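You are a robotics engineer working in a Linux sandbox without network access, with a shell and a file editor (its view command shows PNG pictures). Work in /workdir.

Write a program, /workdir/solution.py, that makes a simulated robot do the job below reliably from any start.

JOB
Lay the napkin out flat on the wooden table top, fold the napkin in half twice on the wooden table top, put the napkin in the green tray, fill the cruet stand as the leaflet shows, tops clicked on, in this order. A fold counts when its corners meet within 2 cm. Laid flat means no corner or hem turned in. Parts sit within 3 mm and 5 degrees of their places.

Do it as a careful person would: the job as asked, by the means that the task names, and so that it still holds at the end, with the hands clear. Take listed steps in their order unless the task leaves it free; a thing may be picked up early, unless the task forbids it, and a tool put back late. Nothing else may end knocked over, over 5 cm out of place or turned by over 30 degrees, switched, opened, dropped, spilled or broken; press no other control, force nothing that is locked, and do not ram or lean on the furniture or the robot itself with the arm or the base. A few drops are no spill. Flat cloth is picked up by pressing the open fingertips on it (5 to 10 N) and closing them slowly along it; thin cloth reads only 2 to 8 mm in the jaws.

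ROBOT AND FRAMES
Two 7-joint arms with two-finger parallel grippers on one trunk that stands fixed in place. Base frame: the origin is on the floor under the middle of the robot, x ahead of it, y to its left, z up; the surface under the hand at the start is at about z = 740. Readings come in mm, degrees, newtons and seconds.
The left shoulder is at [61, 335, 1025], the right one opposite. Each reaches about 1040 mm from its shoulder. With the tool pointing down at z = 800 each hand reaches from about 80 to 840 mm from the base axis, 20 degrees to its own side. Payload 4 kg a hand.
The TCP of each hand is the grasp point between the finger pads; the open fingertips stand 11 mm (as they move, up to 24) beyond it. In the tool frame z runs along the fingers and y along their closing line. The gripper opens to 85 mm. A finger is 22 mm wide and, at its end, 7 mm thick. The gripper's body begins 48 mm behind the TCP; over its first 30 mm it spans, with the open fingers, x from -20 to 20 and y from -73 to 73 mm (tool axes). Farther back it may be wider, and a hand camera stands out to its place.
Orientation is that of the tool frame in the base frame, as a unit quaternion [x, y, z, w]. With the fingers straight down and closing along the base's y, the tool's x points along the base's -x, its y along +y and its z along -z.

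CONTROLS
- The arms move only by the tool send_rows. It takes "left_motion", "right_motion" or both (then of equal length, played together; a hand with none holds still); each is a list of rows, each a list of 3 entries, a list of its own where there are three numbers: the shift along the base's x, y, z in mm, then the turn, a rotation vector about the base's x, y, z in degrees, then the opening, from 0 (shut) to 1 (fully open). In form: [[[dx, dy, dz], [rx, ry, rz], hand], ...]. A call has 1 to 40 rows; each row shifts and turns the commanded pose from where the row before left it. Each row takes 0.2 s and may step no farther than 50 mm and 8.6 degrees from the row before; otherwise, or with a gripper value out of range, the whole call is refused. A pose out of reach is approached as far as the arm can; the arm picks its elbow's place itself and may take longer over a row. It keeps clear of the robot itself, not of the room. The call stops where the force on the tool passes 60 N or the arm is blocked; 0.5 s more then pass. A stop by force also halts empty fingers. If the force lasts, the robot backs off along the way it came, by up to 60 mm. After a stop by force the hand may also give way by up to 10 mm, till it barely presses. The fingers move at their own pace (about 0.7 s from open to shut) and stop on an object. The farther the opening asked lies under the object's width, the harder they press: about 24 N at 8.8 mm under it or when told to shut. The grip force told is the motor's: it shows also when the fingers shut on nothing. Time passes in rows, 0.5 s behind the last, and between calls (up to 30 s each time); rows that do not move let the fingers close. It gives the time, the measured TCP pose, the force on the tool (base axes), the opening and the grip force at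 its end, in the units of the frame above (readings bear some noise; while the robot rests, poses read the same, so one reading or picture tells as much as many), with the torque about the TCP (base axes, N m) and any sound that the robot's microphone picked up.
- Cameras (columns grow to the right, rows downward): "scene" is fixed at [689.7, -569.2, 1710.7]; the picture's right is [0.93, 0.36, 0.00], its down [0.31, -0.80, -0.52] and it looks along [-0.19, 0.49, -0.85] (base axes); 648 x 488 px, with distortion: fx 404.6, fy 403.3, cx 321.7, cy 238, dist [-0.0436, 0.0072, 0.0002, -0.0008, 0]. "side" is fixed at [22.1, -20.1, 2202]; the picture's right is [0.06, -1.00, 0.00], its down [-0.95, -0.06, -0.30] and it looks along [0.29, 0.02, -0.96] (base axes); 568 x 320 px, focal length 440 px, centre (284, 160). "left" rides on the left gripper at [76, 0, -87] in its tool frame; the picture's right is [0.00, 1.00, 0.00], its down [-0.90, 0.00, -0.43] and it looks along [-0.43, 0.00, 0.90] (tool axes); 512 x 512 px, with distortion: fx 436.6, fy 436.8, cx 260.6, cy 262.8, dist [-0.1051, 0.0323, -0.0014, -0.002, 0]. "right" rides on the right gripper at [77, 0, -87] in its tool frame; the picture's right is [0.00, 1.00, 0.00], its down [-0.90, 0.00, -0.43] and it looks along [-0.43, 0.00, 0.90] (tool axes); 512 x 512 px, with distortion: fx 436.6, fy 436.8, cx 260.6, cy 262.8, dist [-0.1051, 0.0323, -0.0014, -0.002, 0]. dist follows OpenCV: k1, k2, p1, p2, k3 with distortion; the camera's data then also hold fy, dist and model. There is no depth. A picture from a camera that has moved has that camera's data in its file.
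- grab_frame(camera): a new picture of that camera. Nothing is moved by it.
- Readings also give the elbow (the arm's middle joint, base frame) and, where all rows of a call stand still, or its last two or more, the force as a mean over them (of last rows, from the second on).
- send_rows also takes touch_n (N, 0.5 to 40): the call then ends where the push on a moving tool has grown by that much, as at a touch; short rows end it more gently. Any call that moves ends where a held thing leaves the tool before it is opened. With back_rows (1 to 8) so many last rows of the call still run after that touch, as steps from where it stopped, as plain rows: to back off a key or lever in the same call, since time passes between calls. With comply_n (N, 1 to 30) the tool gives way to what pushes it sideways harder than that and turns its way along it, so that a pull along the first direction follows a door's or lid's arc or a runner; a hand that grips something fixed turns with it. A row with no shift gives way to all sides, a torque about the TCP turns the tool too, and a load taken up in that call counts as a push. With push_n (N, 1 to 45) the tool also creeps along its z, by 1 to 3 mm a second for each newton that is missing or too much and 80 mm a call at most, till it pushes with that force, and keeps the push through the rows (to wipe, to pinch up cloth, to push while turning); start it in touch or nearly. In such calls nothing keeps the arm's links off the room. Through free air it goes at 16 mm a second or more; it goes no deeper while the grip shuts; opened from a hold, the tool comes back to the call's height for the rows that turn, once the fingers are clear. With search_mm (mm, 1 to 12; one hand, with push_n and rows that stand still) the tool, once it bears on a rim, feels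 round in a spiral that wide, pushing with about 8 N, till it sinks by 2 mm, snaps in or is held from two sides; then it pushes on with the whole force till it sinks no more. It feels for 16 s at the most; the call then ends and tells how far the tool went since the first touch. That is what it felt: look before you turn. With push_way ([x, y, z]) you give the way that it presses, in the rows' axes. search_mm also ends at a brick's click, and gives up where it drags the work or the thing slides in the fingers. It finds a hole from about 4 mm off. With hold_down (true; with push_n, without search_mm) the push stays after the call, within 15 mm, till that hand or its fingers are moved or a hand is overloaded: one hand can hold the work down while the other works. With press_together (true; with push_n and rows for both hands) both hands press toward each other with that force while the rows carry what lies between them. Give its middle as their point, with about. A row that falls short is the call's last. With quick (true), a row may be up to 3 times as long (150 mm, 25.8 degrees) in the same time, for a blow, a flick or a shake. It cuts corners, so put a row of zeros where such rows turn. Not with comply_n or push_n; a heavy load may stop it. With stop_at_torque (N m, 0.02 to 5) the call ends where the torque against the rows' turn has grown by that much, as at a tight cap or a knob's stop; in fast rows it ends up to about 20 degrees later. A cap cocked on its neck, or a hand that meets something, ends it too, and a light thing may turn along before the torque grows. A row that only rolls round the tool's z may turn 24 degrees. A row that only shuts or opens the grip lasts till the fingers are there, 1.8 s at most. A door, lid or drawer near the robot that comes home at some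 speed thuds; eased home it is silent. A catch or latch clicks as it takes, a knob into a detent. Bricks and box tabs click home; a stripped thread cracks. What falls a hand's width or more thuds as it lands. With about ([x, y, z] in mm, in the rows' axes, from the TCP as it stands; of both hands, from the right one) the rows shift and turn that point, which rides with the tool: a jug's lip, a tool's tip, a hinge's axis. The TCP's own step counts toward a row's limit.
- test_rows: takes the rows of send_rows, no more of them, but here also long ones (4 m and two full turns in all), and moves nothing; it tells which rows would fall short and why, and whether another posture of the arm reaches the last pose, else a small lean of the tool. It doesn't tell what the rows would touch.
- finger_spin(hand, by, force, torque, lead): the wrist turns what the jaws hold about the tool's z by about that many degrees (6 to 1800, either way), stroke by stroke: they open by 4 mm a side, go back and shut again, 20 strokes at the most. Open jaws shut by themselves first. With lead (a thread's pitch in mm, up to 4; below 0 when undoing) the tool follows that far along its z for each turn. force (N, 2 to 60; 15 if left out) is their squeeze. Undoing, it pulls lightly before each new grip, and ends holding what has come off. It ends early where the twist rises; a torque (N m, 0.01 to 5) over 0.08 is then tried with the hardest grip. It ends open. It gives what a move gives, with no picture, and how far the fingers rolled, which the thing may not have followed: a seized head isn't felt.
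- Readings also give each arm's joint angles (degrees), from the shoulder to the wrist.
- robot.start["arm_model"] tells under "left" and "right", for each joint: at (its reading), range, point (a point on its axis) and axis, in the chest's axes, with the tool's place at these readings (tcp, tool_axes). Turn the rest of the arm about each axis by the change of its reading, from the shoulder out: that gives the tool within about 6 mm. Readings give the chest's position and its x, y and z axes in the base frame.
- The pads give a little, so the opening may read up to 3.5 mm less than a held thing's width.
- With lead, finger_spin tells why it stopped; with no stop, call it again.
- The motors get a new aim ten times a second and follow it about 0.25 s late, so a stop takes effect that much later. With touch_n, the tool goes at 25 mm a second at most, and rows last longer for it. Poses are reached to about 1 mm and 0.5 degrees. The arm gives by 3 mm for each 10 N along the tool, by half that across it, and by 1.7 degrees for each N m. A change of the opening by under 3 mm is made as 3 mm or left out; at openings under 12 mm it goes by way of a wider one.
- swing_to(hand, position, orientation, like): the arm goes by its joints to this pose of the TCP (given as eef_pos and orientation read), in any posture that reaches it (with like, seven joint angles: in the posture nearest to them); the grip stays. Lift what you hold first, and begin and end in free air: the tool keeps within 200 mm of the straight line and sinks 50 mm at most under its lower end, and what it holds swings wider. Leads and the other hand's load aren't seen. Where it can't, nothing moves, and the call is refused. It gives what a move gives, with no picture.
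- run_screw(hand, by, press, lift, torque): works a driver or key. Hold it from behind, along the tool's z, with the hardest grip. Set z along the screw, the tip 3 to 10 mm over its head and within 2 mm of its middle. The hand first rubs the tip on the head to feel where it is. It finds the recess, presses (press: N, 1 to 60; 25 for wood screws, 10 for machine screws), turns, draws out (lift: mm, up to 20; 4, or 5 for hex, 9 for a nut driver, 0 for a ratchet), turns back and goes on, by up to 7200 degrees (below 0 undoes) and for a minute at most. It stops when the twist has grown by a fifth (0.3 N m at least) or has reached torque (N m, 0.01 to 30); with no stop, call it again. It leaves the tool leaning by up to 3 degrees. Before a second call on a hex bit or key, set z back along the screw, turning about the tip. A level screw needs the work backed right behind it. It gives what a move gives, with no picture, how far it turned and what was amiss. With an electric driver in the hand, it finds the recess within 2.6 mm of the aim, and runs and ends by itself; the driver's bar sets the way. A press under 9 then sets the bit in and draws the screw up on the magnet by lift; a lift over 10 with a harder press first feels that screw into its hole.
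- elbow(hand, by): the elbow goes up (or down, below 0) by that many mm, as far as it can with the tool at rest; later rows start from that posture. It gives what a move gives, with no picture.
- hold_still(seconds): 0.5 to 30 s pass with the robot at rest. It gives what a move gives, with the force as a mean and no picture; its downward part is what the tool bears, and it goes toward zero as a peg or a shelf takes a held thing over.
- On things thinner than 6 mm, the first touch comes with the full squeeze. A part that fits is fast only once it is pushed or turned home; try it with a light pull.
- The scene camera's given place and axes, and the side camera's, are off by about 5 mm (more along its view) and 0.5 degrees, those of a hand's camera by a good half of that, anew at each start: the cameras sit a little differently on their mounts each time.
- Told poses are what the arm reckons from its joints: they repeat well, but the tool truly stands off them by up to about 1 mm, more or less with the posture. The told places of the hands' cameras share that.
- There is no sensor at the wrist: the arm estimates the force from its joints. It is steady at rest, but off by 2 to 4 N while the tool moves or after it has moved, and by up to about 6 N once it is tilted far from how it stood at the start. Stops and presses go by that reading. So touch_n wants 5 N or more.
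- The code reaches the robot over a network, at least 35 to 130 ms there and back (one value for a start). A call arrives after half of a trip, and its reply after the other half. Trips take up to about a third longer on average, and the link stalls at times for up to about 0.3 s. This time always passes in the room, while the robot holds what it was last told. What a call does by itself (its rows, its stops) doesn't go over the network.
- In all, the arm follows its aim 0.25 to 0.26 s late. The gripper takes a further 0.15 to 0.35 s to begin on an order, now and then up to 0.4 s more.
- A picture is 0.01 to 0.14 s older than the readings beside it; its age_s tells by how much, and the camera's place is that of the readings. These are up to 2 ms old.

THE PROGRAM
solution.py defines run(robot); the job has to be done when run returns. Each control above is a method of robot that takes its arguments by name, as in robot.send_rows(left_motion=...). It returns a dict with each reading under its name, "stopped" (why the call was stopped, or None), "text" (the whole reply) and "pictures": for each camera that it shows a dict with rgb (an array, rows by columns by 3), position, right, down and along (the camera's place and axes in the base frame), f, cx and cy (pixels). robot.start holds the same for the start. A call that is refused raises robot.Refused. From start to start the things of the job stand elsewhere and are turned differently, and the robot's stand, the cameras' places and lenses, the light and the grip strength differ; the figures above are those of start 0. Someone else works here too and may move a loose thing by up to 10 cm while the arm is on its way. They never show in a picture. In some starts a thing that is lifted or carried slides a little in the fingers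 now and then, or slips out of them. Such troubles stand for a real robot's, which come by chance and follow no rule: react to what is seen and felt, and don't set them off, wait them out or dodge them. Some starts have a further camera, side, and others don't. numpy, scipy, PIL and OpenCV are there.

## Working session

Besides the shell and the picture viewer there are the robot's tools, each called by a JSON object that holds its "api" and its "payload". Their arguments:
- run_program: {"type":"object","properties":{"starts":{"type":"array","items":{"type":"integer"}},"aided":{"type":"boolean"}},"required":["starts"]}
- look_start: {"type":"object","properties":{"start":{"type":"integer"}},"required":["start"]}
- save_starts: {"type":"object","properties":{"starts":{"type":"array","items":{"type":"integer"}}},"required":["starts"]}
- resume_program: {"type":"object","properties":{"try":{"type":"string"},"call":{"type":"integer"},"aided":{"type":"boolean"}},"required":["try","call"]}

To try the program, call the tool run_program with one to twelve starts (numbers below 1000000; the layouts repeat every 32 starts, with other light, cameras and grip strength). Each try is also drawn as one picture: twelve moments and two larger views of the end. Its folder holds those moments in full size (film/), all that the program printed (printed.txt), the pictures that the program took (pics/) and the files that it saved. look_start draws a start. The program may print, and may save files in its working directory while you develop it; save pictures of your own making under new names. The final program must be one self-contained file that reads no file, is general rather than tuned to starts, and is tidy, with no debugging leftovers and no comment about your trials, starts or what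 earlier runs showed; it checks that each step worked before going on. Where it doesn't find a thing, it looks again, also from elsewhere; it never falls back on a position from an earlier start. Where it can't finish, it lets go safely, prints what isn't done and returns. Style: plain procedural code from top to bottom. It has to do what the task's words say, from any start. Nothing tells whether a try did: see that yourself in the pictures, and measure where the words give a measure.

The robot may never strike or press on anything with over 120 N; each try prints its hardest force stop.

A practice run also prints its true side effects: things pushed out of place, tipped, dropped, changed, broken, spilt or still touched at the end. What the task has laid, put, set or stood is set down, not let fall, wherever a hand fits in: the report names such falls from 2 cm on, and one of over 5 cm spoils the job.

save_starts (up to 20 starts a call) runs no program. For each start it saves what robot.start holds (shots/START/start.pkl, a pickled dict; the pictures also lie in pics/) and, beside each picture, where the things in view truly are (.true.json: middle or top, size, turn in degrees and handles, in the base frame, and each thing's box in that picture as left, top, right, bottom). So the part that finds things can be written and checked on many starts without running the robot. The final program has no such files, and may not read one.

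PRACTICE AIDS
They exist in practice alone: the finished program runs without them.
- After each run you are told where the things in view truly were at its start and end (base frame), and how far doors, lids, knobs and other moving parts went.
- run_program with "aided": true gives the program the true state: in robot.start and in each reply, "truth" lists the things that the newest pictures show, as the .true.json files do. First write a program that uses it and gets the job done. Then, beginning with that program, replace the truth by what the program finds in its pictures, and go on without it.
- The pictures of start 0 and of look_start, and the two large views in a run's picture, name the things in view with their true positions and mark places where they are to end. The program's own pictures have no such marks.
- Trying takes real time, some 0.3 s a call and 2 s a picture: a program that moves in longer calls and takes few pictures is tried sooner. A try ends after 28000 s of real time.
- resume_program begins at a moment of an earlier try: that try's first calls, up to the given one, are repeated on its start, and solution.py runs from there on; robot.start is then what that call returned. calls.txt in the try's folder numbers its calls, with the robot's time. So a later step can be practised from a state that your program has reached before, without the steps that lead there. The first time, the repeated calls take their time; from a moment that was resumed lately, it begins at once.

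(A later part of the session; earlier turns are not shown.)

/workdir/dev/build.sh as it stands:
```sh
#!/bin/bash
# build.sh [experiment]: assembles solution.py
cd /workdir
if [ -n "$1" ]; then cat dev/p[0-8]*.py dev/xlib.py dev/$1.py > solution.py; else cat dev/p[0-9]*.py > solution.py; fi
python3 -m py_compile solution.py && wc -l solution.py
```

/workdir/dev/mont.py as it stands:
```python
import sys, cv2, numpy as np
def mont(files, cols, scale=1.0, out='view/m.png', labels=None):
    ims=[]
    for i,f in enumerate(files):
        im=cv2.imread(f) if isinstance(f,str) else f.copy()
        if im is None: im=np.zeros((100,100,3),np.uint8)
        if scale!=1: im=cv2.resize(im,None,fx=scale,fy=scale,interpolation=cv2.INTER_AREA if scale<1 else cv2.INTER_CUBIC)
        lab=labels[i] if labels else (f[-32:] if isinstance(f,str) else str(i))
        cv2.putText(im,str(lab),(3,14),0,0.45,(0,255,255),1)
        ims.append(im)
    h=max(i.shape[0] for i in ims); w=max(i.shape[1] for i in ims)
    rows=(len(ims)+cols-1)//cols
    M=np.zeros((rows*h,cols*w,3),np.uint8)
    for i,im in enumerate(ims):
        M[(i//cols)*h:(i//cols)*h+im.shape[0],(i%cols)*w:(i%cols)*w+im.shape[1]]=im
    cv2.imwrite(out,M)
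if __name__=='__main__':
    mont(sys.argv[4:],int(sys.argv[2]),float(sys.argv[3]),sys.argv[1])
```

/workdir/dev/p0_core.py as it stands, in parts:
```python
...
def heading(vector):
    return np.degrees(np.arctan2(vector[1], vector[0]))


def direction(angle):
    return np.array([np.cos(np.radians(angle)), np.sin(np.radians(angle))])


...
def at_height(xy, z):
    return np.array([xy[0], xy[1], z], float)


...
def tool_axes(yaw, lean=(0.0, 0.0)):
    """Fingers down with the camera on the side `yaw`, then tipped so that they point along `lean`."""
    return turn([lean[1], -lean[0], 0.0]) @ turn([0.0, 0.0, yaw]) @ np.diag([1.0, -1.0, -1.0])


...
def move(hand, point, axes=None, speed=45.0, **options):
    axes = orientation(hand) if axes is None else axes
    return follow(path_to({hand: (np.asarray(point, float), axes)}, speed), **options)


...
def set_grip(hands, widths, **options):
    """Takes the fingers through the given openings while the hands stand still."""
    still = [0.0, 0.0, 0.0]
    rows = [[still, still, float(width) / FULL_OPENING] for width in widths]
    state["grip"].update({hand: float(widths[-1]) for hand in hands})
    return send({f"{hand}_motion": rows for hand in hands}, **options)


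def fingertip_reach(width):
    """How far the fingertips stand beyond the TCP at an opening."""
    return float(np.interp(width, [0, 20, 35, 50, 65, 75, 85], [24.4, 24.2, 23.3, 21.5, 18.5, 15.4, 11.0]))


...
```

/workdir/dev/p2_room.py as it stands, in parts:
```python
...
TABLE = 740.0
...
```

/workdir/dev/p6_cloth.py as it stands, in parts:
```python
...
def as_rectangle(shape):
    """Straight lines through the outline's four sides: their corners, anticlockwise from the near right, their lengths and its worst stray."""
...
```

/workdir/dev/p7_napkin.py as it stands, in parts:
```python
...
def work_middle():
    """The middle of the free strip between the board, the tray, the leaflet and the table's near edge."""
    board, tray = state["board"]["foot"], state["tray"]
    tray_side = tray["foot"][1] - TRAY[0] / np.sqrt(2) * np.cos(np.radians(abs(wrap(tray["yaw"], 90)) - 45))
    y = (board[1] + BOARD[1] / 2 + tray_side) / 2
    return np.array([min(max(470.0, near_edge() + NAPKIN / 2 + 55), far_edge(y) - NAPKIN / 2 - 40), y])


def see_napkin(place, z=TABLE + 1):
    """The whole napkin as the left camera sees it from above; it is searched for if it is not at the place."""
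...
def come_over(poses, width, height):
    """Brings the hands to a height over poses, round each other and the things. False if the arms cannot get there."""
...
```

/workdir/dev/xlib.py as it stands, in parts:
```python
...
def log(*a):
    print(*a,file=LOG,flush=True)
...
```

View /workdir/view/a.png

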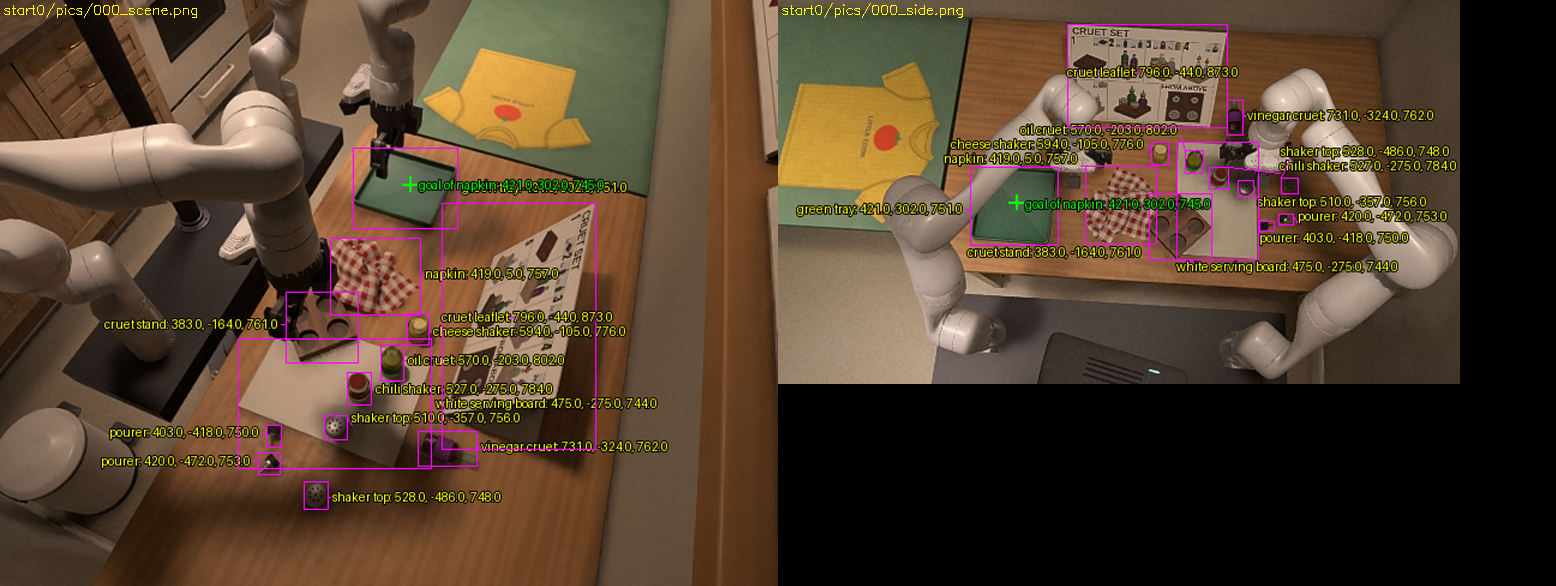

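```bash
cd /workdir; cat dev/lab.sh dev/labbase.py dev/ed.py; ls runs/071_start480 | head -80 | tr '\n' ' '; tail -32 runs/071_start480/log.txt | cut -c1-220; tail -45 runs/071_start480/calls.txt | cut -c1-100; sed -n 1,154p dev/p2_room.py
```

```text
#!/bin/bash
# lab.sh START 'python body of job()'
cd /workdir; (cat dev/labbase.py; echo "START=$1"; echo "def job():"; echo "$2" | sed 's/^/    /') > dev/x7.py; dev/build.sh x7
FIX={128:[(475,-275,0),(421,302,-1),(702,-42,0)],130:[(425,-425,0),(332,219,0),(657,-259,-2)],133:[(475,-325,0),(379,282,-3),(690,-160,3)],134:[(475,-375,0),(388,253,11),(712,-111,-7)],136:[(525,-325,0),(442,267,-5),(719,-80,0)],138:[(425,-375,0),(328,274,8),(649,-172,2)],140:[(525,-275,0),(417,305,-6),(710,-58,0)],142:[(475,-375,0),(385,245,-17),(693,-130,-2)],149:[(525,-325,0),(458,308,2),(764,-84,12)],152:[(575,-425,0),(472,190,0),(776,-175,-1)],155:[(425,-425,0),(353,199,-6),(638,-195,-4)]}
FIX[194]=FIX[130]; FIX[192]=FIX[128]; FIX[216]=FIX[152]; FIX[197]=FIX[133]; FIX[204]=FIX[140]; FIX[206]=FIX[142]
PLY={134: [3, 2, 1, 0], 136: [3, 2, 1, 0], 138: [3, 2, 1, 0], 149: [3, 2, 1, 0]}
def own():
    return np.array(true_of('napkin')[0]['own_corners'])
def tips(tag,cams=('scene',)):
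    for c in cams: X['tag']=tag+'-'+c; state['robot'].grab_frame(camera=c)
    if not true_of('napkin'): return log('  TIP',tag,'unseen')
    C=own(); out=[]
    for h in HANDS:
        A=orientation(h); t=position(h)+A[:,2]*FINGERS; k=X.setdefault('k'+h,int(np.argmin(np.linalg.norm(C-t,axis=1))))
        o=A[:,1]*np.sign(A[:,1]@(t-position(HANDS[h=='left']))); f=np.cross(o,UP)*SIDE[h]; d=C[k]-t
        out.append(f"{h[0]}{k} out {d@o:.0f} fwd {d@f:.0f} up {d[2]:.0f} z{t[2]-740:.0f} o{opening(h)} |")
    log('  TIP',tag,X['file'][:4],*out)
def ply(tag,cams=('scene',)):
    for c in cams: X['tag']=tag+'-'+c; state['robot'].grab_frame(camera=c)
    if not true_of('napkin'): return log('  PLY',tag,'unseen')
    C=own()[X['ply']]; m=C[1]*[1,1,0]+[0,0,740]
    log('  PLY',tag,X['file'][:4],'B',m[:2].round(),*(f"{n}{(c-m).round().astype(int).tolist()}".replace(' ','') for n,c in zip('ABCD',C)),'max',round(max(distance(a,b) for a in C for b in C)),[opening(h) for h in HANDS])
def run(robot):
    resumed(robot,*FIX[START]); state['dropped']=[]; X['ply']=PLY.get(START); guarded(job)
    print(''.join(l for l in open('log.txt') if not l.startswith('    ')))

def strip():
    c=as_rectangle(S:=see_napkin(work_middle()+[0,60]))[0]; closed,loose=(hem_middle(S['picture'],*c[p]) for p in([2,3],[0,1])); ply('strip')
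    return closed,loose,unit(closed-loose),heading(closed-loose),np.array([work_middle()[0],c.mean(0)[1]])
def xp(hand,tip,yaw,pitch,width,force=8,away=0):
    pose=tip_pose(hand,at_height(tip,TABLE),yaw,-pitch,fingers=fingertip_reach(width)+.7)
    if come_over({hand:(pose[0]-pose[1][:,2]*40+at_height(direction(yaw)*away,0),pose[1])},width,15):
        move(hand,pose[0]-pose[1][:,2]*18,pose[1],speed=15); ply('over',(hand,)); pinch_up({hand:pose},width,force=force); ply('pinched',(hand,))
    else: log('  no way')
def finish(left,right,turns,middle,lag=0,hang=135):
    centre,span,angle=(left+right)/2,distance(left,right),heading(left-right); start,end=middle-[165,0],middle+[110,0]
    follow(route([pair_at(centre,TABLE+60,angle,span,turns,lag=lag),pair_at(centre-[30,0],TABLE+170,angle,span,turns,lag=lag)],20))
    follow(route([pair_at(start,TABLE+170,90,span*1.015,turns,lag=lag)],25)); ply('hang2',('right','scene'))
    lay_down(start,end,TABLE,hang,90,span*1.015,turns,lag=lag); ply('laid2',('right',))
    clear_off(); s=see_napkin(middle+[35,0]); ply('FOLDED'); return s
def snap(tag,cams=('scene','left','right')):
    for c in cams: X['tag']=tag+'-'+c; state['robot'].grab_frame(camera=c)
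    if not true_of('napkin'): return log('  AT',tag,'unseen')
    log('  AT',tag,X['file'][:4],*(f"{n}{(c-[0,0,740]).round().astype(int).tolist()}".replace(' ','') for n,c in zip('ABCD',own()[X['ply']])),*(f"{h[0]}{(position(h)+orientation(h)[:,2]*24-[0,0,740]).round().astype(int).tolist()}o{opening(h)}".replace(' ','') for h in HANDS),f"gap {gap_between({h:(position(h),orientation(h)) for h in HANDS},20):.0f} c{X['calls']}")
def cs(a): return direction(a)
def tip(h): return position(h)+orientation(h)[:,2]*24
def at_tip(p,yaw,lean): A=tool_axes(yaw,lean); return np.asarray(p,float)-A[:,2]*24,A
def intool(h,k):
    return ((own()[X['ply']][k]-tip(h))@orientation(h)).round().tolist()
def hook(name,f):
    g=globals()[name]
    def h(*a,**k): f('pre',*a); r=g(*a,**k); f('post',*a); return r
    globals()[name]=h
def drag(hand,hold,facing,points,trail=125,flip=180,pitch=0,cams=('scene','left')):
    here=at_height(hold,6); out=[]
    for p in points:
        p=np.array(p,float); n=int(np.linalg.norm(p-here)/14)+1; step=(p-here)/n; L=[]
        for i in range(n):
            here=here+step; facing+=np.degrees(step[:2]@direction(facing+90)/trail)
            L.append({hand:tip_pose(hand,here+UP*TABLE,facing-flip,pitch)})
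        follow(route(L,20)); snap(f'drag{facing:.0f}',cams)

def quick(steps,hands=HANDS):
    return send({f"{h}_motion":[[list(map(float,d)),[0.,0.,0.],state['grip'][h]/85] for d in steps] for h in hands},quick=True)

def corner_geo(S,k):
    c=as_rectangle(S)[0]; d=unit(c[k]-c[k-2]); L=S['outline'][np.linalg.norm(S['outline']-c[k],axis=1)<70]
    L=on_level(S['picture'],project(S['picture'],np.c_[L,0*L[:,0]+741]),748)[:,:2]
    n=L[np.abs((L-c[k])@direction(heading(d)+90))<12]; return c[k],d,c[k]+d*((n-c[k])@d).max()
def rolled(pivot,yaw,d,roll,w,z=0):
    A=tool_axes(yaw,d*roll); o=A[:,1]*np.sign(A[:2,1]@d)
    return at_height(pivot,TABLE+z)+o*(w/2+7)-A[:,2]*fingertip_reach(w),A
def rel(tag,k,ref,d,cams=('left',)):
    for c in cams: X['tag']=tag+'-'+c; state['robot'].grab_frame(camera=c)
    if not true_of('napkin'): return log('  REL',tag,'unseen')
    t=own()[k]; log('  REL',tag,X['file'][:4],f"out {(t[:2]-ref)@d:.0f} side {(t[:2]-ref)@direction(heading(d)+90):.0f} z {t[2]-740:.0f} top {true_of('napkin')[0]['top_z']-740:.0f}",[opening(h) for h in HANDS],reading(cams[0] if cams[0] in HANDS else 'left','contact_force').round(),f"c{X['calls']}")
def timed(hand,poses,widths,**o):
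    m=rows_along({hand:poses})
    for r,w in zip(m[hand+'_motion'],widths): r[2]=float(w)/85
    state['grip'][hand]=float(widths[-1]); return send(m,**o)
def nose(p,z,yaw,d,lean,w):
    "pose with the outer finger's inner tip edge at p, z above the table; fingers point inward by lean"
    A=tool_axes(yaw,-d*lean); o=A[:,1]*np.sign(A[:2,1]@d)
    return at_height(p,TABLE+z)-o*w/2-A[:,2]*fingertip_reach(w),A
def path(hand,f,pts,step=5):
    P=np.array(pts,float); out=[]
    for a,b in zip(P,P[1:]):
        n=int(np.linalg.norm(b-a)/step)+1; out+=[f(*(a+(b-a)*i/n)) for i in range(1,n+1)]
    return follow({hand:out})
def set_up(c,d,s,z,mid):
    hand='left' if c[1]>mid[1] else 'right'; other=HANDS[hand=='left']; best=[]
    for y1 in (90,-90):
        for y2 in range(0,360,30):
            P={hand:tip_pose(hand,at_height(c+d*s,TABLE+z),heading(d)+y1,fingers=24.4),other:tip_pose(other,at_height(mid,TABLE+6),y2,fingers=24.4)}
            Q={**P,hand:tip_pose(hand,at_height(c-d*85,TABLE+z),heading(d)+y1,fingers=24.4)}
            best.append((sum(strain(h,P[h],0)+abs(wrap(yaw_and_lean(P[h][1])[0]-bearing(h,P[h][0])))/90 for h in P)+max(50-gap_between(Q,0),0)/4,len(best),heading(d)+y1,P))
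    cost,_,yaw,P=min(best); log('  setup',hand,round(cost,1),round(yaw),come_over(P,0,35)); follow(path_to(P,10))
    set_grip([other],[0]*6,push_n=14,hold_down=True)
    return hand,other,lambda s,z:tip_pose(hand,at_height(c+d*s,TABLE+z),yaw,fingers=24.4)
def edit(f):
    global s,F
    F='/workdir/dev/'+f; s=open(F).read()
def save(): open(F,'w').write(s)
def rep(a,b):
    global s
    assert s.count(a)==1,(s.count(a),a)
    s=s.replace(a,b)
def block(start,end,new):
    global s
    i=s.index(start); j=s.index(end,i) if end else len(s)
    s=s[:i]+new+s[j:]
calls.txt film film.png h007.png h012.png h014.png h016.png h018.png h020.png joints.txt log.txt n007.png n009.png n012.png n014.png n016.png n018.png n020.png n025.png n027.png n028.png n029.png pics printed.txt solution.py x001_first_look.json x001_first_look.png x002_first_look.json x002_first_look.png x003_survey.json x003_survey.png x004_survey.json x004_survey.png x005_locate-oil-cruet.json x005_locate-oil-cruet.png x006_locate-cheese-shaker.json x006_locate-cheese-shaker.png x007_see_napkin.json x007_see_napkin.png x008_uncover_stand.json x008_uncover_stand.png x009_see_napkin.json x009_see_napkin.png x010_locate_stand-0.json x010_locate_stand-0.png x011_locate_stand-0.json x011_locate_stand-0.png x012_see_napkin.json x012_see_napkin.png x013_.json x013_.png x014_see_napkin.json x014_see_napkin.png x015_.json x015_.png x016_see_napkin.json x016_see_napkin.png x017_.json x017_.png x018_see_napkin.json x018_see_napkin.png x019_.json x019_.png x020_see_napkin.json x020_see_napkin.png x021_.json x021_.png x022_fold_first-{}.json x022_fold_first-{}.png x023_strip-right.json x023_strip-right.png x024_taken-right.json x024_taken-right.png x025_see_napkin.json x025_see_napkin.png x026_locate_tray.json x026_locate_tray.png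 x027_see_napkin.json x027_see_napkin.png x028_see_napkin.json   SEE n018.png 0.97  st11 sides [307. 307. 303. 312.] z [1. 1. 1. 4.] top 750.0 mid [482.  22.]
smooth {} 0 85 c143 t213
    c147 t221 l[630.8 -34.4 751.8] F[-1.  0.  4.] o85.1 r[337.1 -44.5 752.4] F[-0. -1.  6.] o85.1 {'push_n': 6}   
    c148 t223 l[636.1 -35.5 752. ] F[-3.  0.  5.] o85.1 r[332.8 -43.8 752.4] F[ 2. -1.  5.] o85.1 {'push_n': 5}   
  SEE n020.png 0.99  st7 sides [317. 305. 304. 309.] z [1. 1. 1. 4.] top 749.0 mid [483.  22.]
smooth {} 0 14 c157 t233
fold_first {} c157 t233
    c160 t242 l[621.7  28.1 770. ] F[-0. -0.  0.] o38.3 r[343.7  17.5 770.6] F[-0.  1.  1.] o38.3 {'touch_n': 12}   
    c161 t244 l[622.9  26.9 763.6] F[-2.  1.  8.] o38.3 r[344.2  18.4 763.9] F[-1. -1.  9.] o38.9 {'push_n': 8}   
    c162 t248 l[623.5  26.5 765. ] F[ 0. -0.  7.] o2.0 r[344.3  18.9 765.6] F[-0.  2.  6.] o2.0 {'push_n': 7}   
  pinch 38 l yaw 2 lean 0 o2.0 r yaw 2 lean 0 o2.0
  laid [ 470. -128.] [470. 137.] span 284 l o2.0 err 1 r o2.0 err 1
  PEEK strip x023 [[315, -5, 2], [317, -1, 1], [633, 2, 1], [627, -7, 4]] top 761.0 [2.0, 85.1]
fold_second  0 c172 t266
  PEEK taken x024 [[316, -5, 2], [319, -2, 1], [597, -15, 35], [596, -14, 30]] top 865.0 [2.0, 2.3]
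    elbow [-50.  38. -79. 135.  24.  26. 128.] -> [-42.  24. -59. 135. -19.  25. 173.]
  SEE n025.png 0.26 gap 4 st3 sides [158. 161. 156. 157.] z [2. 1. 3. 2.] top 754.0 mid [381.  79.]
  MEET True 0.26 gap 4 st3 [7, 7, 17] [[308, -5, 2], [311, -2, 1], [310, -6, 3], [308, -5, 2]]
  tray {'foot': array([421.7, 302.8, 740. ]), 'yaw': np.float64(-1.1513288983003052), 'score': 0.9835893787665452}
  SEE n027.png 0.26 gap 4 st3 sides [158. 160. 157. 158.] z [2. 1. 3. 2.] top 754.0 mid [381.  79.]
slide_pressed   -71 85 c198 t338
    c202 t345 l[381.   79.9 753.1] F[2. 0. 4.] o85.1 {'push_n': 5}   
    c203 t349 l[563.6  66.3 752.9] F[-2.  1.  5.] o85.1 {'push_n': 5}   
  SEE n028.png 0.26 gap 4 st3 sides [157. 159. 157. 157.] z [2. 1. 3. 3.] top 753.0 mid [566.  66.]
put_in_tray {} c207 t353
    c210 t359 l[521.1 144.  768. ] F[1. 1. 2.] o60.4 {'touch_n': 12}   
    c211 t361 l[521.7 144.  760.1] F[1. 1. 7.] o60.7 {'push_n': 8}   
    c212 t364 l[537.7 117.8 765.7] F[1. 0. 8.] o2.3 {'push_n': 7}   
  pinch 60 l yaw 30 lean 3 o2.3
  SEE n029.png 0.28 gap 26 st12 sides [173. 164. 167. 157.] z [7. 6. 9. 8.] top 764.0 mid [408. 298.]
  MEET False 0.28 gap 26 st12 [4, 5, 5] [[485, 213, 7], [485, 213, 6], [459, 218, 9], [463, 215, 8]]
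DONE do_napkin t377 real 1011
175 273.2 s send_rows
176 276.2 s send_rows
177 288.0 s send_rows
178 288.1 s grab_frame
179 295.2 s send_rows
180 297.0 s send_rows
181 298.4 s send_rows
182 299.8 s send_rows
183 301.3 s send_rows
184 303.8 s elbow
185 303.9 s test_rows
186 308.9 s send_rows
187 309.1 s test_rows
188 315.7 s send_rows
189 328.9 s swing_to
190 329.0 s test_rows
191 332.2 s send_rows
192 332.3 s grab_frame
193 332.7 s test_rows
194 335.5 s send_rows
195 335.6 s grab_frame
196 335.8 s test_rows
197 338.5 s send_rows
198 338.6 s grab_frame
199 339.0 s test_rows
200 342.0 s send_rows
201 343.2 s send_rows
202 345.0 s send_rows
203 348.8 s send_rows
204 350.8 s send_rows
205 350.9 s test_rows
206 353.1 s send_rows
207 353.2 s grab_frame
208 353.6 s test_rows
209 357.0 s send_rows
210 359.4 s send_rows
211 361.4 s send_rows
212 363.9 s send_rows
213 364.9 s send_rows
214 371.1 s send_rows
215 373.3 s send_rows
216 374.9 s send_rows
217 375.0 s test_rows
218 377.0 s send_rows
219 377.1 s grab_frame


# ---------------------------------------------------------------- keeping clear

TABLE = 740.0
TABLE_SIZE, TABLE_MIDDLE = np.array([800.0, 1280.0]), np.array([160.0, 140.0])
BOARD = np.array([340.0, 230.0, 8.0])
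STAND = np.array([132.0, 132.0, 26.0])
TRAY = np.array([220.0, 220.0, 22.0])
LEAFLET_WIDTH, LEAFLET_HEIGHT, LEAFLET_DEPTH, LEAFLET_LEAN = 420.0, 265.0, 193.0, 34.0
WELL_SPACING, WELL_RADIUS = 68.0, 23.25
OUT_OF_REACH = "out of reach"

# Each kind of part as cylinders (radius, from, to) along its axis, and where the fingertips take it.
SHAPES = {"cruet": [(22.5, 0, 72), (16.0, 72, 84), (9.3, 84, 108)], "shaker": [(22.5, 0, 72)],
          "pourer": [(13.0, 0, 16), (4.5, 16, 26), (2.4, 26, 40)], "top": [(22.5, 0, 16)]}
MIDDLE = {"cruet": 44.0, "shaker": 36.0, "pourer": 7.0, "top": 16.0}
KINDS = {"oil cruet": "cruet", "vinegar cruet": "cruet", "cheese shaker": "shaker", "chili shaker": "shaker",
         "first pourer": "pourer", "second pourer": "pourer", "first top": "top", "second top": "top"}


def radius_of(name):
    return SHAPES[KINDS[name]][0][0]


def height_of(name):
    return SHAPES[KINDS[name]][-1][2]


def middle_of(name):
    return state[name]["foot"] + state[name]["axis"] * MIDDLE[KINDS[name]]


def local(thing, points):
    """Points in the level frame of a thing with a foot and a yaw."""
    return (np.asarray(points, float) - thing["foot"]) @ turn([0.0, 0.0, thing["yaw"]])


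def box_distance(offsets, half_sizes):
    excess = np.abs(offsets) - half_sizes
    return np.linalg.norm(np.maximum(excess, 0), axis=-1) + np.minimum(excess.max(-1), 0)


def board_distance(xy):
    """How far points lie outside the serving board; below zero on it."""
    points = np.concatenate([xy, np.zeros_like(xy[..., :1])], -1)
    return box_distance(local(state["board"], points)[..., :2], BOARD[:2] / 2)


def floor_at(xy):
    return TABLE + BOARD[2] * (board_distance(np.asarray(xy, float)[..., :2]) < 0)


def room_at(points, ignore=()):
    """The distance from each point to the nearest thing on the table, or to the walls at its far and right edges."""
    leaflet = local(state["leaflet"], points)
    face = leaflet @ [-np.cos(np.radians(LEAFLET_LEAN)), 0.0, np.sin(np.radians(LEAFLET_LEAN))]
    block = box_distance(leaflet - [LEAFLET_DEPTH / 2, 0, 0], [LEAFLET_DEPTH / 2, LEAFLET_WIDTH / 2, LEAFLET_HEIGHT])
    from_middle = (points[..., :2] - state["board"]["foot"][:2] - TABLE_MIDDLE) * [1, -1]
    room = np.minimum(np.maximum(face, block), (TABLE_SIZE / 2 - from_middle).min(-1))
    for name, size in (("tray", TRAY), ("stand", STAND)):
        if name in state and name not in ignore:
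            room = np.minimum(room, box_distance(local(state[name], points), size * [0.5, 0.5, 1.0]))
    for name, kind in KINDS.items():
        if name in state and name not in ignore:
            offsets = points - state[name]["foot"]
            along = offsets @ state[name]["axis"]
            across = np.linalg.norm(offsets - along[..., None] * state[name]["axis"], axis=-1)
            for radius, low, high in SHAPES[kind]:
                inside = np.stack([across, along - (low + high) / 2], -1)
                room = np.minimum(room, box_distance(inside, [radius, (high - low) / 2]))
    return room


def hand_balls(width):
    """Balls (x, y, z, radius) in the tool frame that cover the hand at an opening."""
    tip, half = fingertip_reach(width), width / 2
    finger = [(6, 3.5, 5, 5), (6, 3.5, 17, 5), (6, 5, 29, 6), (7, 12, 45, 11), (7, 18, 62, 13)]
    balls = [(a * x, b * (half + y), tip - back, radius) for x, y, back, radius in finger for a in (1, -1) for b in (1, -1)]
    balls += [(0, y, -68, 21) for y in (-40, 0, 40)]
    balls += [(0, 0, z, 45) for z in (-115, -150, -190, -230, -270, -310)]
    return np.array(balls + [(80, 0, -100, 32), (45, 0, -195, 45)], float)


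def hand_room(poses, width, ignore=(), load=None):
    """The least room that the hand, and balls that it carries, have at any of the poses."""
    balls = hand_balls(width) if load is None else np.vstack([hand_balls(width), load])
    points = np.array([point + balls[:, :3] @ axes.T for point, axes in poses])
    over_table = np.where(balls[:, 3] > 25, points[..., 2] - TABLE - BOARD[2], np.inf)
    return float((np.minimum(room_at(points, ignore), over_table) - balls[:, 3]).min())


def floor_room(point, axes, width):
    """How far the hand stays above the table and the board."""
    balls = hand_balls(width)
    centres = point + balls[:, :3] @ axes.T
    floor = TABLE + BOARD[2] * (board_distance(centres[:, :2]) < balls[:, 3] + 1)
    return float((centres[:, 2] - balls[:, 3] - floor).min())


def way_to(hand, point, axes, ignore=(), load=None):
    """Stops that lead up, across and down to a pose, no higher than it takes to clear everything."""
    start, start_axes = position(hand), orientation(hand)
    farther, nearer = (start, point) if start[0] > point[0] else (point, start)
    ways = []
    for level in np.arange(min(start[2], point[2]), 1150.0, 15.0):
        first = eased(hand, at_height(start, max(level, start[2])), start_axes)
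        last = eased(hand, at_height(point, max(level, point[2])), axes)
        corner = eased(hand, np.array([nearer[0], farther[1], max(first[0][2], last[0][2])]), axes if farther is point else start_axes)
        for stops in ([last], [corner, last]):
            crossing = route([{hand: pose} for pose in stops], 25.0, {hand: first})[hand]
            room = hand_room([first] + crossing, state["grip"][hand], ignore, load)
            if not all(wrist_in_range(hand, *pose, slack=10) for pose in crossing):
                room = min(room, 10) - 5
            ways.append((room, ([first] if level > start[2] else []) + stops + ([(point, axes)] if level > point[2] else [])))
            if room > 14:
                return ways[-1][1]
    return max(ways, key=lambda way: way[0])[1]


def travel(hand, point, axes, speed=45.0, ignore=(), load=None):
    """Takes a hand to a pose over the things in its way. Returns why it is not there, or None."""
    raise_elbow(hand)
    paths = route([{hand: pose} for pose in way_to(hand, point, axes, ignore, load)], speed)
    if not in_reach(paths):
        return OUT_OF_REACH
    return follow(paths) or (None if stands_at(hand, point, axes) else OUT_OF_REACH)


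def withdraw(hand, height, speed=20.0):
    """Lifts an empty hand."""
    goal = eased(hand, position(hand) + UP * height, orientation(hand))
    if move(hand, *goal, speed=speed):
        move(hand, *goal, speed=speed)


def outside_work_area(xy):
    """How far points lie to the right of the strip between the board and the tray, where the napkin is folded."""
    return BOARD[1] / 2 - local(state["board"], np.c_[xy, np.zeros(len(xy))])[:, 1]


def free_spots(near, radius, ignore=(), clear_of_work=None):
    """Level places with room for a thing and for the hand that takes it again, the nearest to a point first."""
    board = state["board"]["foot"]
    grid = np.stack(np.meshgrid(board[0] + np.arange(-200, 300, 8.0), board[1] + np.arange(-460, 460, 8.0)), -1).reshape(-1, 2)
    table = box_distance(grid - board[:2] - TABLE_MIDDLE, TABLE_SIZE / 2) < -radius - 25
    reach = np.linalg.norm(grid - SHOULDER["right"][:2], axis=1)
    level = (board_distance(grid) > radius + 4) | (board_distance(grid) < -min(radius, 50) - 4)
    grid = grid[level & table & (reach > 280 + radius) & (reach < 630 - radius)]
    if clear_of_work is not None:
        grid = grid[outside_work_area(grid) > clear_of_work]
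    points = np.c_[grid, floor_at(grid)]
    crowding = np.maximum(max(radius + 25, 68) - room_at(points + 10 * UP, ignore), 0)
    return points[np.argsort(np.linalg.norm(grid - near[:2], axis=1) + crowding ** 2 / 3)]
```

```bash
cd /workdir; for s in 480 482 484 485 487 494 496 498 504; do echo -n "$s "; grep -h "pinch 60" runs/071_start$s/log.txt | tr '\n' ' '; grep -A3 "^put_in_tray" runs/071_start$s/log.txt | tail -1 | cut -c1-70; done; ls runs | tail -42 | tr '\n' ' '; for r in 055 056 059 061; do echo == $r; grep -v "^    " runs/${r}_*/log.txt | cut -c1-200 | head -14; done; tail -8 runs/055_start149/calls.txt
```

```text
480   pinch 60 l yaw 30 lean 3 o2.3     c212 t364 l[537.7 117.8 765.7] F[1. 0. 8.] o2.3 {'push_n': 7}   
482   pinch 60 l yaw -0 lean 3 o2.4     c325 t514 l[455.5  21.2 765.7] F[-2. -1.  8.] o4.5 {'push_n': 7}  
484   pinch 60 l yaw 5 lean 3 o4.8     c190 t360 l[488.  119.9 765.9] F[ 1. -2.  9.] o5.6 {'push_n': 7}  
485   pinch 60 l yaw 11 lean 3 o2.4     c218 t375 l[488.1  83.4 766. ] F[ 0. -2.  8.] o2.8 {'push_n': 7}  
487   pinch 60 l yaw 10 lean 3 o3.6     c162 t290 l[596.3 -66.1 765.6] F[-2. -0.  9.] o11.5 {'push_n': 7} 
494   pinch 60 l yaw 13 lean 3 o3.5     c180 t294 l[440.6  37.8 765.8] F[0. 0. 8.] o4.0 {'push_n': 7}   
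496   pinch 60 l yaw 26 lean 3 o2.9     c241 t357 l[535.7  88.1 765.9] F[-2.  1.  8.] o2.9 {'push_n': 7}  
498   pinch 60 l yaw 19 lean 3 o2.7     c285 t463 l[409.6   3.7 765.6] F[-1.  3.  8.] o3.1 {'push_n': 7}  
504   pinch 60 l yaw 25 lean 3 o4.0     c226 t394 l[586.2   5.6 766.5] F[-4.  3. 11.] o4.4 {'push_n': 7}  
062_start187 063_start192 063_start194 063_start196 063_start197 063_start199 063_start204 063_start206 063_start208 063_start209 063_start210 063_start216 063_start219 064_start194 065_start194 066_start194 067_start194 068_start194 070_start226 070_start239 070_start246 070_start254 070_start258 070_start286 070_start290 070_start322 070_start354 070_start386 070_start418 070_start450 071_start480 071_start482 071_start484 071_start485 071_start487 071_start492 071_start494 071_start496 071_start497 071_start498 071_start504 071_start507 == 055
  SEE n001.png 0.27 gap 8 st4 sides [158. 163. 158. 161.] z [2. 1. 4. 3.] top 754.0 mid [403.  58.]
  PLY start x002 B [338. -26.] A[2,4,3] B[0,0,4] C[3,-2,1] D[0,-4,2] max 8 [85.2, 85.2]
  SEE n003.png 0.26 gap 8 st3 sides [162. 156. 160. 161.] z [2. 1. 4. 3.] top 754.0 mid [466.  73.]
  PLY slid x004 B [543.  -6.] A[-4,2,3] B[0,0,4] C[2,2,1] D[4,0,2] max 8 [85.2, 85.2]
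c 14
put_in_tray {} c14 t239
  AT pinched x005 A[539,-4,3] B[543,-6,4] C[545,-4,1] D[547,-6,2] l[427,48,387]o85.2 r[480,-430,285]o85.2 gap 371 c21
  SEE n006.png 0.26 gap 8 st4 sides [162. 156. 160. 161.] z [2. 1. 4. 3.] top 754.0 mid [466.  72.]
  PLY TRAY x007 B [543.  -6.] A[-4,2,3] B[0,0,4] C[2,2,1] D[4,0,2] max 8 [85.2, 85.2]
  MEET True 0.26 gap 8 st4 [4, 5, 9] [[547, -6, 2], [545, -4, 1], [543, -6, 4], [539, -4, 3]]
True False
DONE job t241 real 75
== 056
[-9.9 17.1  5.2 85.2 -1.7 77.7 15.5]
  SEE n001.png 0.26 gap 8 st3 sides [162. 157. 160. 161.] z [2. 1. 4. 3.] top 754.0 mid [466.  72.]
  PLY start x002 B [543.  -6.] A[-4,2,3] B[0,0,4] C[2,2,1] D[4,0,2] max 8 [85.2, 85.2]
put_in_tray {} c7 t258
  pinch 58 l yaw -0 lean 3 o3.2 r yaw 180 lean 7 o2.8
  AT pinched x003 A[547,-11,3] B[553,-10,3] C[553,-9,1] D[555,-12,2] l[525,107,9]o3.2 r[407,107,12]o2.8 gap 43 c14
  AT sled0.45 x004 A[556,102,3] B[563,102,3] C[563,91,1] D[564,87,2] l[522,196,57]o3.2 r[402,192,58]o2.8 gap 45 c16
  AT sled0.72 x005 A[555,165,4] B[562,167,5] C[562,152,1] D[564,148,1] l[520,272,53]o3.2 r[400,268,54]o2.8 gap 46 c18
  AT sled1 x006 A[550,235,8] B[556,235,9] C[557,218,6] D[559,217,7] l[517,353,14]o3.2 r[396,350,17]o2.8 gap 58 c20
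  SEE n007.png 0.26 gap 19 st10 sides [164. 159. 163. 167.] z [7. 6. 9. 8.] top 767.0 mid [472. 290.]
  PLY TRAY x008 B [555. 235.] A[-5,0,8] B[0,0,9] C[2,-17,6] D[4,-17,7] max 19 [85.2, 85.2]
  MEET True 0.26 gap 19 st10 [6, 7, 9] [[559, 218, 7], [557, 218, 6], [555, 235, 9], [550, 235, 8]]
True True
DONE job t293 real 224
== 059
  SEE n001.png 0.26 gap 8 st3 sides [162. 157. 161. 161.] z [2. 1. 4. 3.] top 754.0 mid [466.  72.]
  PLY start x002 B [543.  -6.] A[-4,2,3] B[0,0,4] C[2,2,1] D[4,0,2] max 8 [85.2, 85.2]
  AT over x004 A[255,15,-12] B[253,13,-12] C[256,8,-15] D[253,7,-15] l[279,23,265]o85.2 r[480,-430,286]o85.2 gap 375 c17
0 -60 45/35:ok 45/50:NO 70/35:ok 70/50:ok 90/35:ok 90/50:NO
0 20 45/35:ok 45/50:ok 70/35:ok 70/50:ok 90/35:ok 90/50:ok
0 100 45/35:ok 45/50:ok 70/35:ok 70/50:ok 90/35:ok 90/50:ok
0 180 45/35:ok 45/50:ok 70/35:ok 70/50:ok 90/35:ok 90/50:ok
-100 -60 45/35:NO 45/50:NO 70/35:NO 70/50:NO 90/35:NO 90/50:NO
-100 20 45/35:NO 45/50:NO 70/35:NO 70/50:NO 90/35:NO 90/50:NO
-100 100 45/35:NO 45/50:NO 70/35:NO 70/50:NO 90/35:NO 90/50:NO
-100 180 45/35:NO 45/50:NO 70/35:NO 70/50:NO 90/35:NO 90/50:NO
travel None
  AT under x006 A[252,18,-9] B[251,15,-8] C[252,16,-10] D[251,16,-10] l[273,79,-20]o70.4 r[480,-430,286]o85.2 gap 329 c70
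  AT gripped x008 A[255,25,36] B[254,22,39] C[259,19,38] D[258,20,38] l[271,52,8]o2.8 r[480,-430,286]o85.2 gap 307 c78
== 061
  SEE n001.png 0.26 gap 8 st3 sides [162. 157. 161. 161.] z [2. 1. 4. 3.] top 754.0 mid [466.  72.]
  PLY start x002 B [543.  -6.] A[-4,2,3] B[0,0,4] C[2,2,1] D[4,0,2] max 8 [85.2, 85.2]
  SEE n003.png 0.27 gap 9 st4 sides [160. 157. 160. 159.] z [2. 1. 4. 3.] top 754.0 mid [605.  73.]
  PLY slid x004 B [665. -19.] A[-4,3,3] B[0,0,4] C[2,1,1] D[3,-2,2] max 9 [85.2, 85.2]
call 17
  pinch 60 l yaw 34 lean 3 o2.4
  AT pinched x005 A[659,-17,3] B[662,-17,4] C[666,-19,1] D[666,-22,2] l[571,123,8]o2.4 r[480,-430,286]o85.2 gap 469 c24
  AT in x007 A[622,123,3] B[626,124,3] C[632,119,1] D[633,117,2] l[502,228,58]o2.4 r[480,-430,286]o85.2 gap 611 c27
  AT wings x009 A[589,184,14] B[591,187,16] C[600,181,1] D[602,179,8] l[459,292,55]o2.4 r[480,-430,286]o85.2 gap 672 c30
  AT down x011 A[552,243,8] B[552,246,9] C[565,236,14] D[564,235,15] l[416,355,13]o2.4 r[480,-430,286]o85.2 gap 749 c33
  SEE n012.png 0.27 gap 15 st12 sides [168. 166. 163. 156.] z [15. 14.  9.  8.] top 760.0 mid [476. 306.]
  PLY TRAY x013 B [553. 244.] A[-1,-3,8] B[0,0,9] C[12,-8,14] D[11,-10,15] max 15 [85.2, 85.2]
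  MEET True 0.27 gap 15 st12 [8, 9, 12] [[564, 234, 15], [565, 236, 14], [553, 244, 9], [552, 241, 8]]
True True
145 239.8 s test_rows
146 239.9 s test_rows
147 240.0 s test_rows
148 240.1 s grab_frame
149 240.2 s test_rows
150 241.1 s send_rows
151 241.2 s grab_frame
152 241.5 s grab_frame
```

```bash
cd /workdir; python3 dev/mont.py view/a.png 5 0.8 runs/071_start480/n029.png runs/071_start482/n046.png runs/071_start484/n027.png runs/071_start485/n032.png runs/071_start487/n022.png runs/071_start494/n025.png runs/071_start496/n036.png runs/071_start498/n040.png runs/071_start504/n032.png runs/071_start480/n028.png
```

```text
(no output)
```

View /workdir/view/a.png

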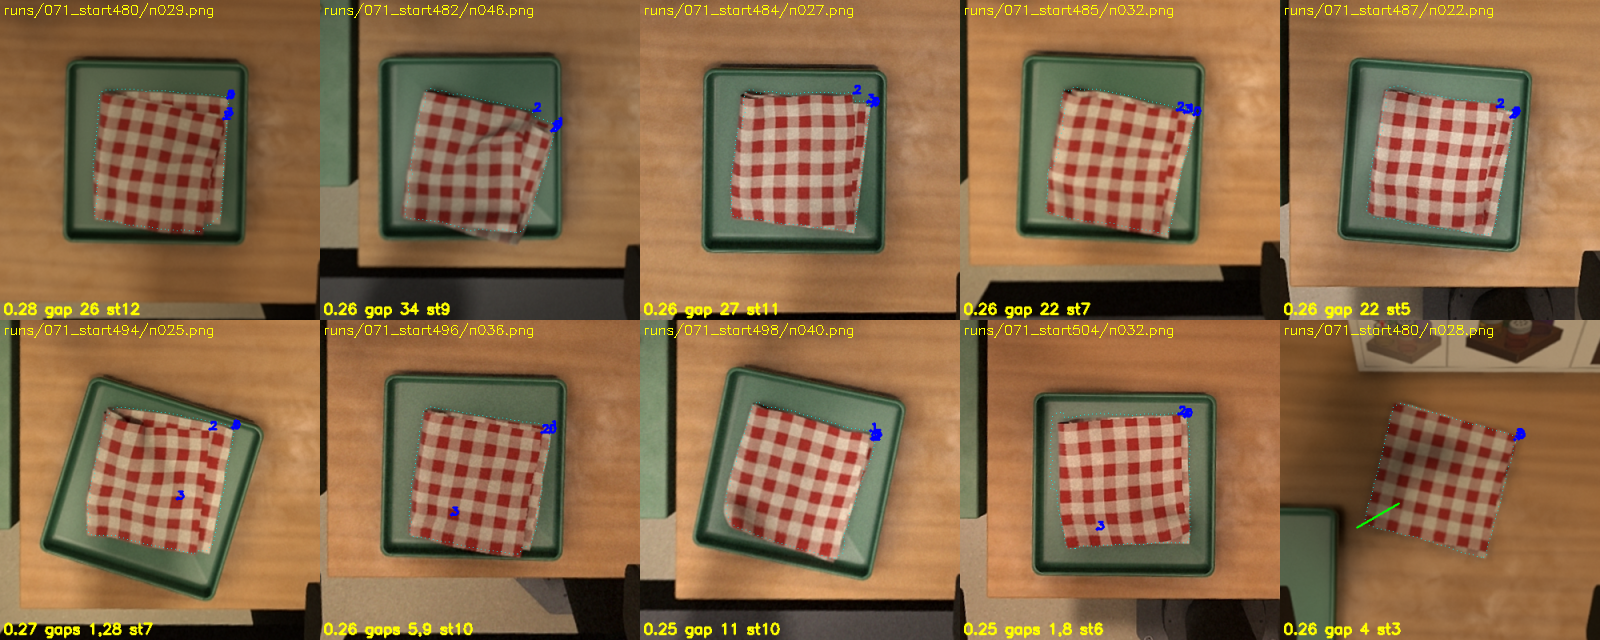

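```bash
cd /workdir
cat >> dev/labbase.py <<'E'
def crease():
    S=see_napkin(work_middle()+[0,40]); c=as_rectangle(S)[0]; k=int(np.argmax((c+np.roll(c,-1,axis=0))[:,1])); a,b=c[k],c[(k+1)%4]
    return (a+b)/2,direction(heading(b-a)-90)
def press(hand,p,yaw,w,lean=(0,0),n=6):
    A=tool_axes(yaw,lean); pose=(at_height(p,TABLE+5+11*abs(A[2,0]))-A[:,2]*fingertip_reach(w),A)
    log('  press',hand,come_over({hand:pose},w,40)); move(hand,*pose,speed=10); set_grip([hand],[w]*5,push_n=n)
E
dev/lab.sh 149 '
m,d=crease(); ply("start"); rest("left")
press("right",m-d*90,heading(d)-180,85)
shift(["right"],at_height(-d*85,0),12,push_n=6); m=m-d*85
set_grip(["right"],[85]*3,push_n=10,hold_down=True); log("call",X["calls"],m,d)
f=lambda s,z,lean=55,w=50: nose(m+d*s,z,heading(d)-90,d,lean,w)
state["grip"]["left"]=50; log("travel",travel("left",*f(40,70)))
path("left",f,[(40,70),(12,20),(12,6.5)],10); snap("before",("left",))
path("left",f,[(12,6.5),(-6,6.5)],4); snap("touch",("left",))
path("left",f,[(-6,6.5),(-22,6.5)],4); snap("in",("left","right")); log(reading("left","contact_force"))
W=[42,34,26,18,12,6,0,0]; timed("left",[f(-22,7+i,55-i*1.5,w) for i,w in enumerate(W)],W); snap("shut",("left",))
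shift(["right"],UP*60,20); shift(["left"],UP*40,10); snap("lifted",("left","scene"))
'
```

```text
2375 solution.py
```

{"api": "resume_program", "payload": {"try": "055_start149", "call": 141, "aided": true}}

```text
start 149: the program ran to its end; ended at 269 s after 28 calls; force stops 0; side effects: napkin is still touched; picture: runs/072_start149/film.png
truly, at the start (base frame, mm): napkin middle [448.0, -28.0, 754.0], its own corners [[425.0, 10.0, 741.0], [473.0, 49.0, 769.0], [588.0, -18.0, 741.0], [373.0, -118.0, 741.0]], 34% lying open; wooden table top top [685.0, -185.0, 740.0], turned -90.0 degrees; napkin tray top [458.0, 308.0, 745.0], turned -88.0 degrees; cruet stand middle [450.0, -285.0, 761.0], turned -90.0 degrees; oil cruet middle [557.0, -149.0, 794.0], turned -166.0 degrees; vinegar cruet middle [580.0, -523.0, 794.0], turned -85.0 degrees; cheese shaker middle [644.0, -231.0, 784.0], turned 170.0 degrees; chili shaker middle [562.0, -319.0, 784.0], turned 56.0 degrees; pourer middle [503.0, -527.0, 753.0], turned 74.0 degrees; pourer middle [440.0, -530.0, 753.0], turned 68.0 degrees; shaker top middle [549.0, -422.0, 756.0], turned 5.0 degrees; shaker top middle [764.0, -344.0, 748.0], turned -21.0 degrees; white serving board middle [525.0, -325.0, 744.0], turned -90.0 degrees; green tray middle [458.0, 308.0, 751.0], turned -88.0 degrees
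truly, at the end (base frame, mm): napkin middle [468.0, -16.0, 751.0], its own corners [[548.0, -86.0, 742.0], [546.0, -84.0, 741.0], [543.0, -82.0, 743.0], [539.0, -83.0, 743.0]], 24% lying open; wooden table top top [685.0, -185.0, 740.0], turned -90.0 degrees; napkin tray top [458.0, 308.0, 745.0], turned -88.0 degrees; cruet stand middle [450.0, -285.0, 761.0], turned -90.0 degrees; oil cruet middle [653.0, -319.0, 802.0], turned -166.0 degrees; vinegar cruet middle [580.0, -523.0, 794.0], turned -85.0 degrees; cheese shaker middle [638.0, -407.0, 784.0], turned 169.0 degrees; chili shaker middle [562.0, -319.0, 784.0], turned 56.0 degrees; pourer middle [503.0, -527.0, 753.0], turned 74.0 degrees; pourer middle [440.0, -530.0, 753.0], turned 68.0 degrees; shaker top middle [549.0, -422.0, 756.0], turned 5.0 degrees; shaker top middle [764.0, -344.0, 748.0], turned -21.0 degrees; green tray middle [458.0, 308.0, 751.0], turned -88.0 degrees; white serving board middle [525.0, -325.0, 744.0], turned -90.0 degrees; cruet leaflet middle [860.0, -68.0, 873.0], turned -78.0 degrees
  SEE n001.png 0.26 gap 8 st3 sides [162. 156. 161. 163.] z [2. 1. 4. 3.] top 754.0 mid [466.  73.]
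  PLY start x002 B [543.  -6.] A[-4,2,3] B[0,0,4] C[2,2,1] D[4,0,2] max 8 [85.2, 85.2]
  press right True
call 12 [465.5  67.4] [0. 1.]
travel None
  AT before x003 A[539,-87,3] B[542,-89,4] C[545,-87,1] D[547,-89,2] l[465,62,26]o50.4 r[466,-21,-11]o85.6 gap 58 c16
  AT touch x004 A[539,-87,3] B[542,-89,4] C[545,-87,1] D[547,-89,2] l[465,45,26]o50.4 r[466,-21,-11]o85.6 gap 41 c18
  AT in x006 A[539,-87,3] B[543,-89,4] C[545,-87,1] D[547,-89,2] l[466,29,26]o50.4 r[466,-21,-11]o85.6 gap 26 c21
[ 0.6 -0.4 -0.9]
  AT shut x007 A[539,-87,3] B[543,-89,4] C[545,-87,1] D[547,-89,2] l[465,46,15]o1.6 r[466,-21,-11]o85.6 gap 40 c23
  AT lifted x009 A[539,-83,3] B[543,-82,3] C[546,-84,1] D[547,-86,2] l[465,46,54]o1.6 r[466,-22,45]o85.2 gap 46 c27
DONE job t268 real 131
```

```bash
cd /workdir; R=runs/072_start149; python3 dev/mont.py view/a.png 3 1 $R/x003*.png $R/x004*.png $R/x005*.png $R/x006*.png $R/x007*.png $R/x008*.png
```

```text
(no output)
```

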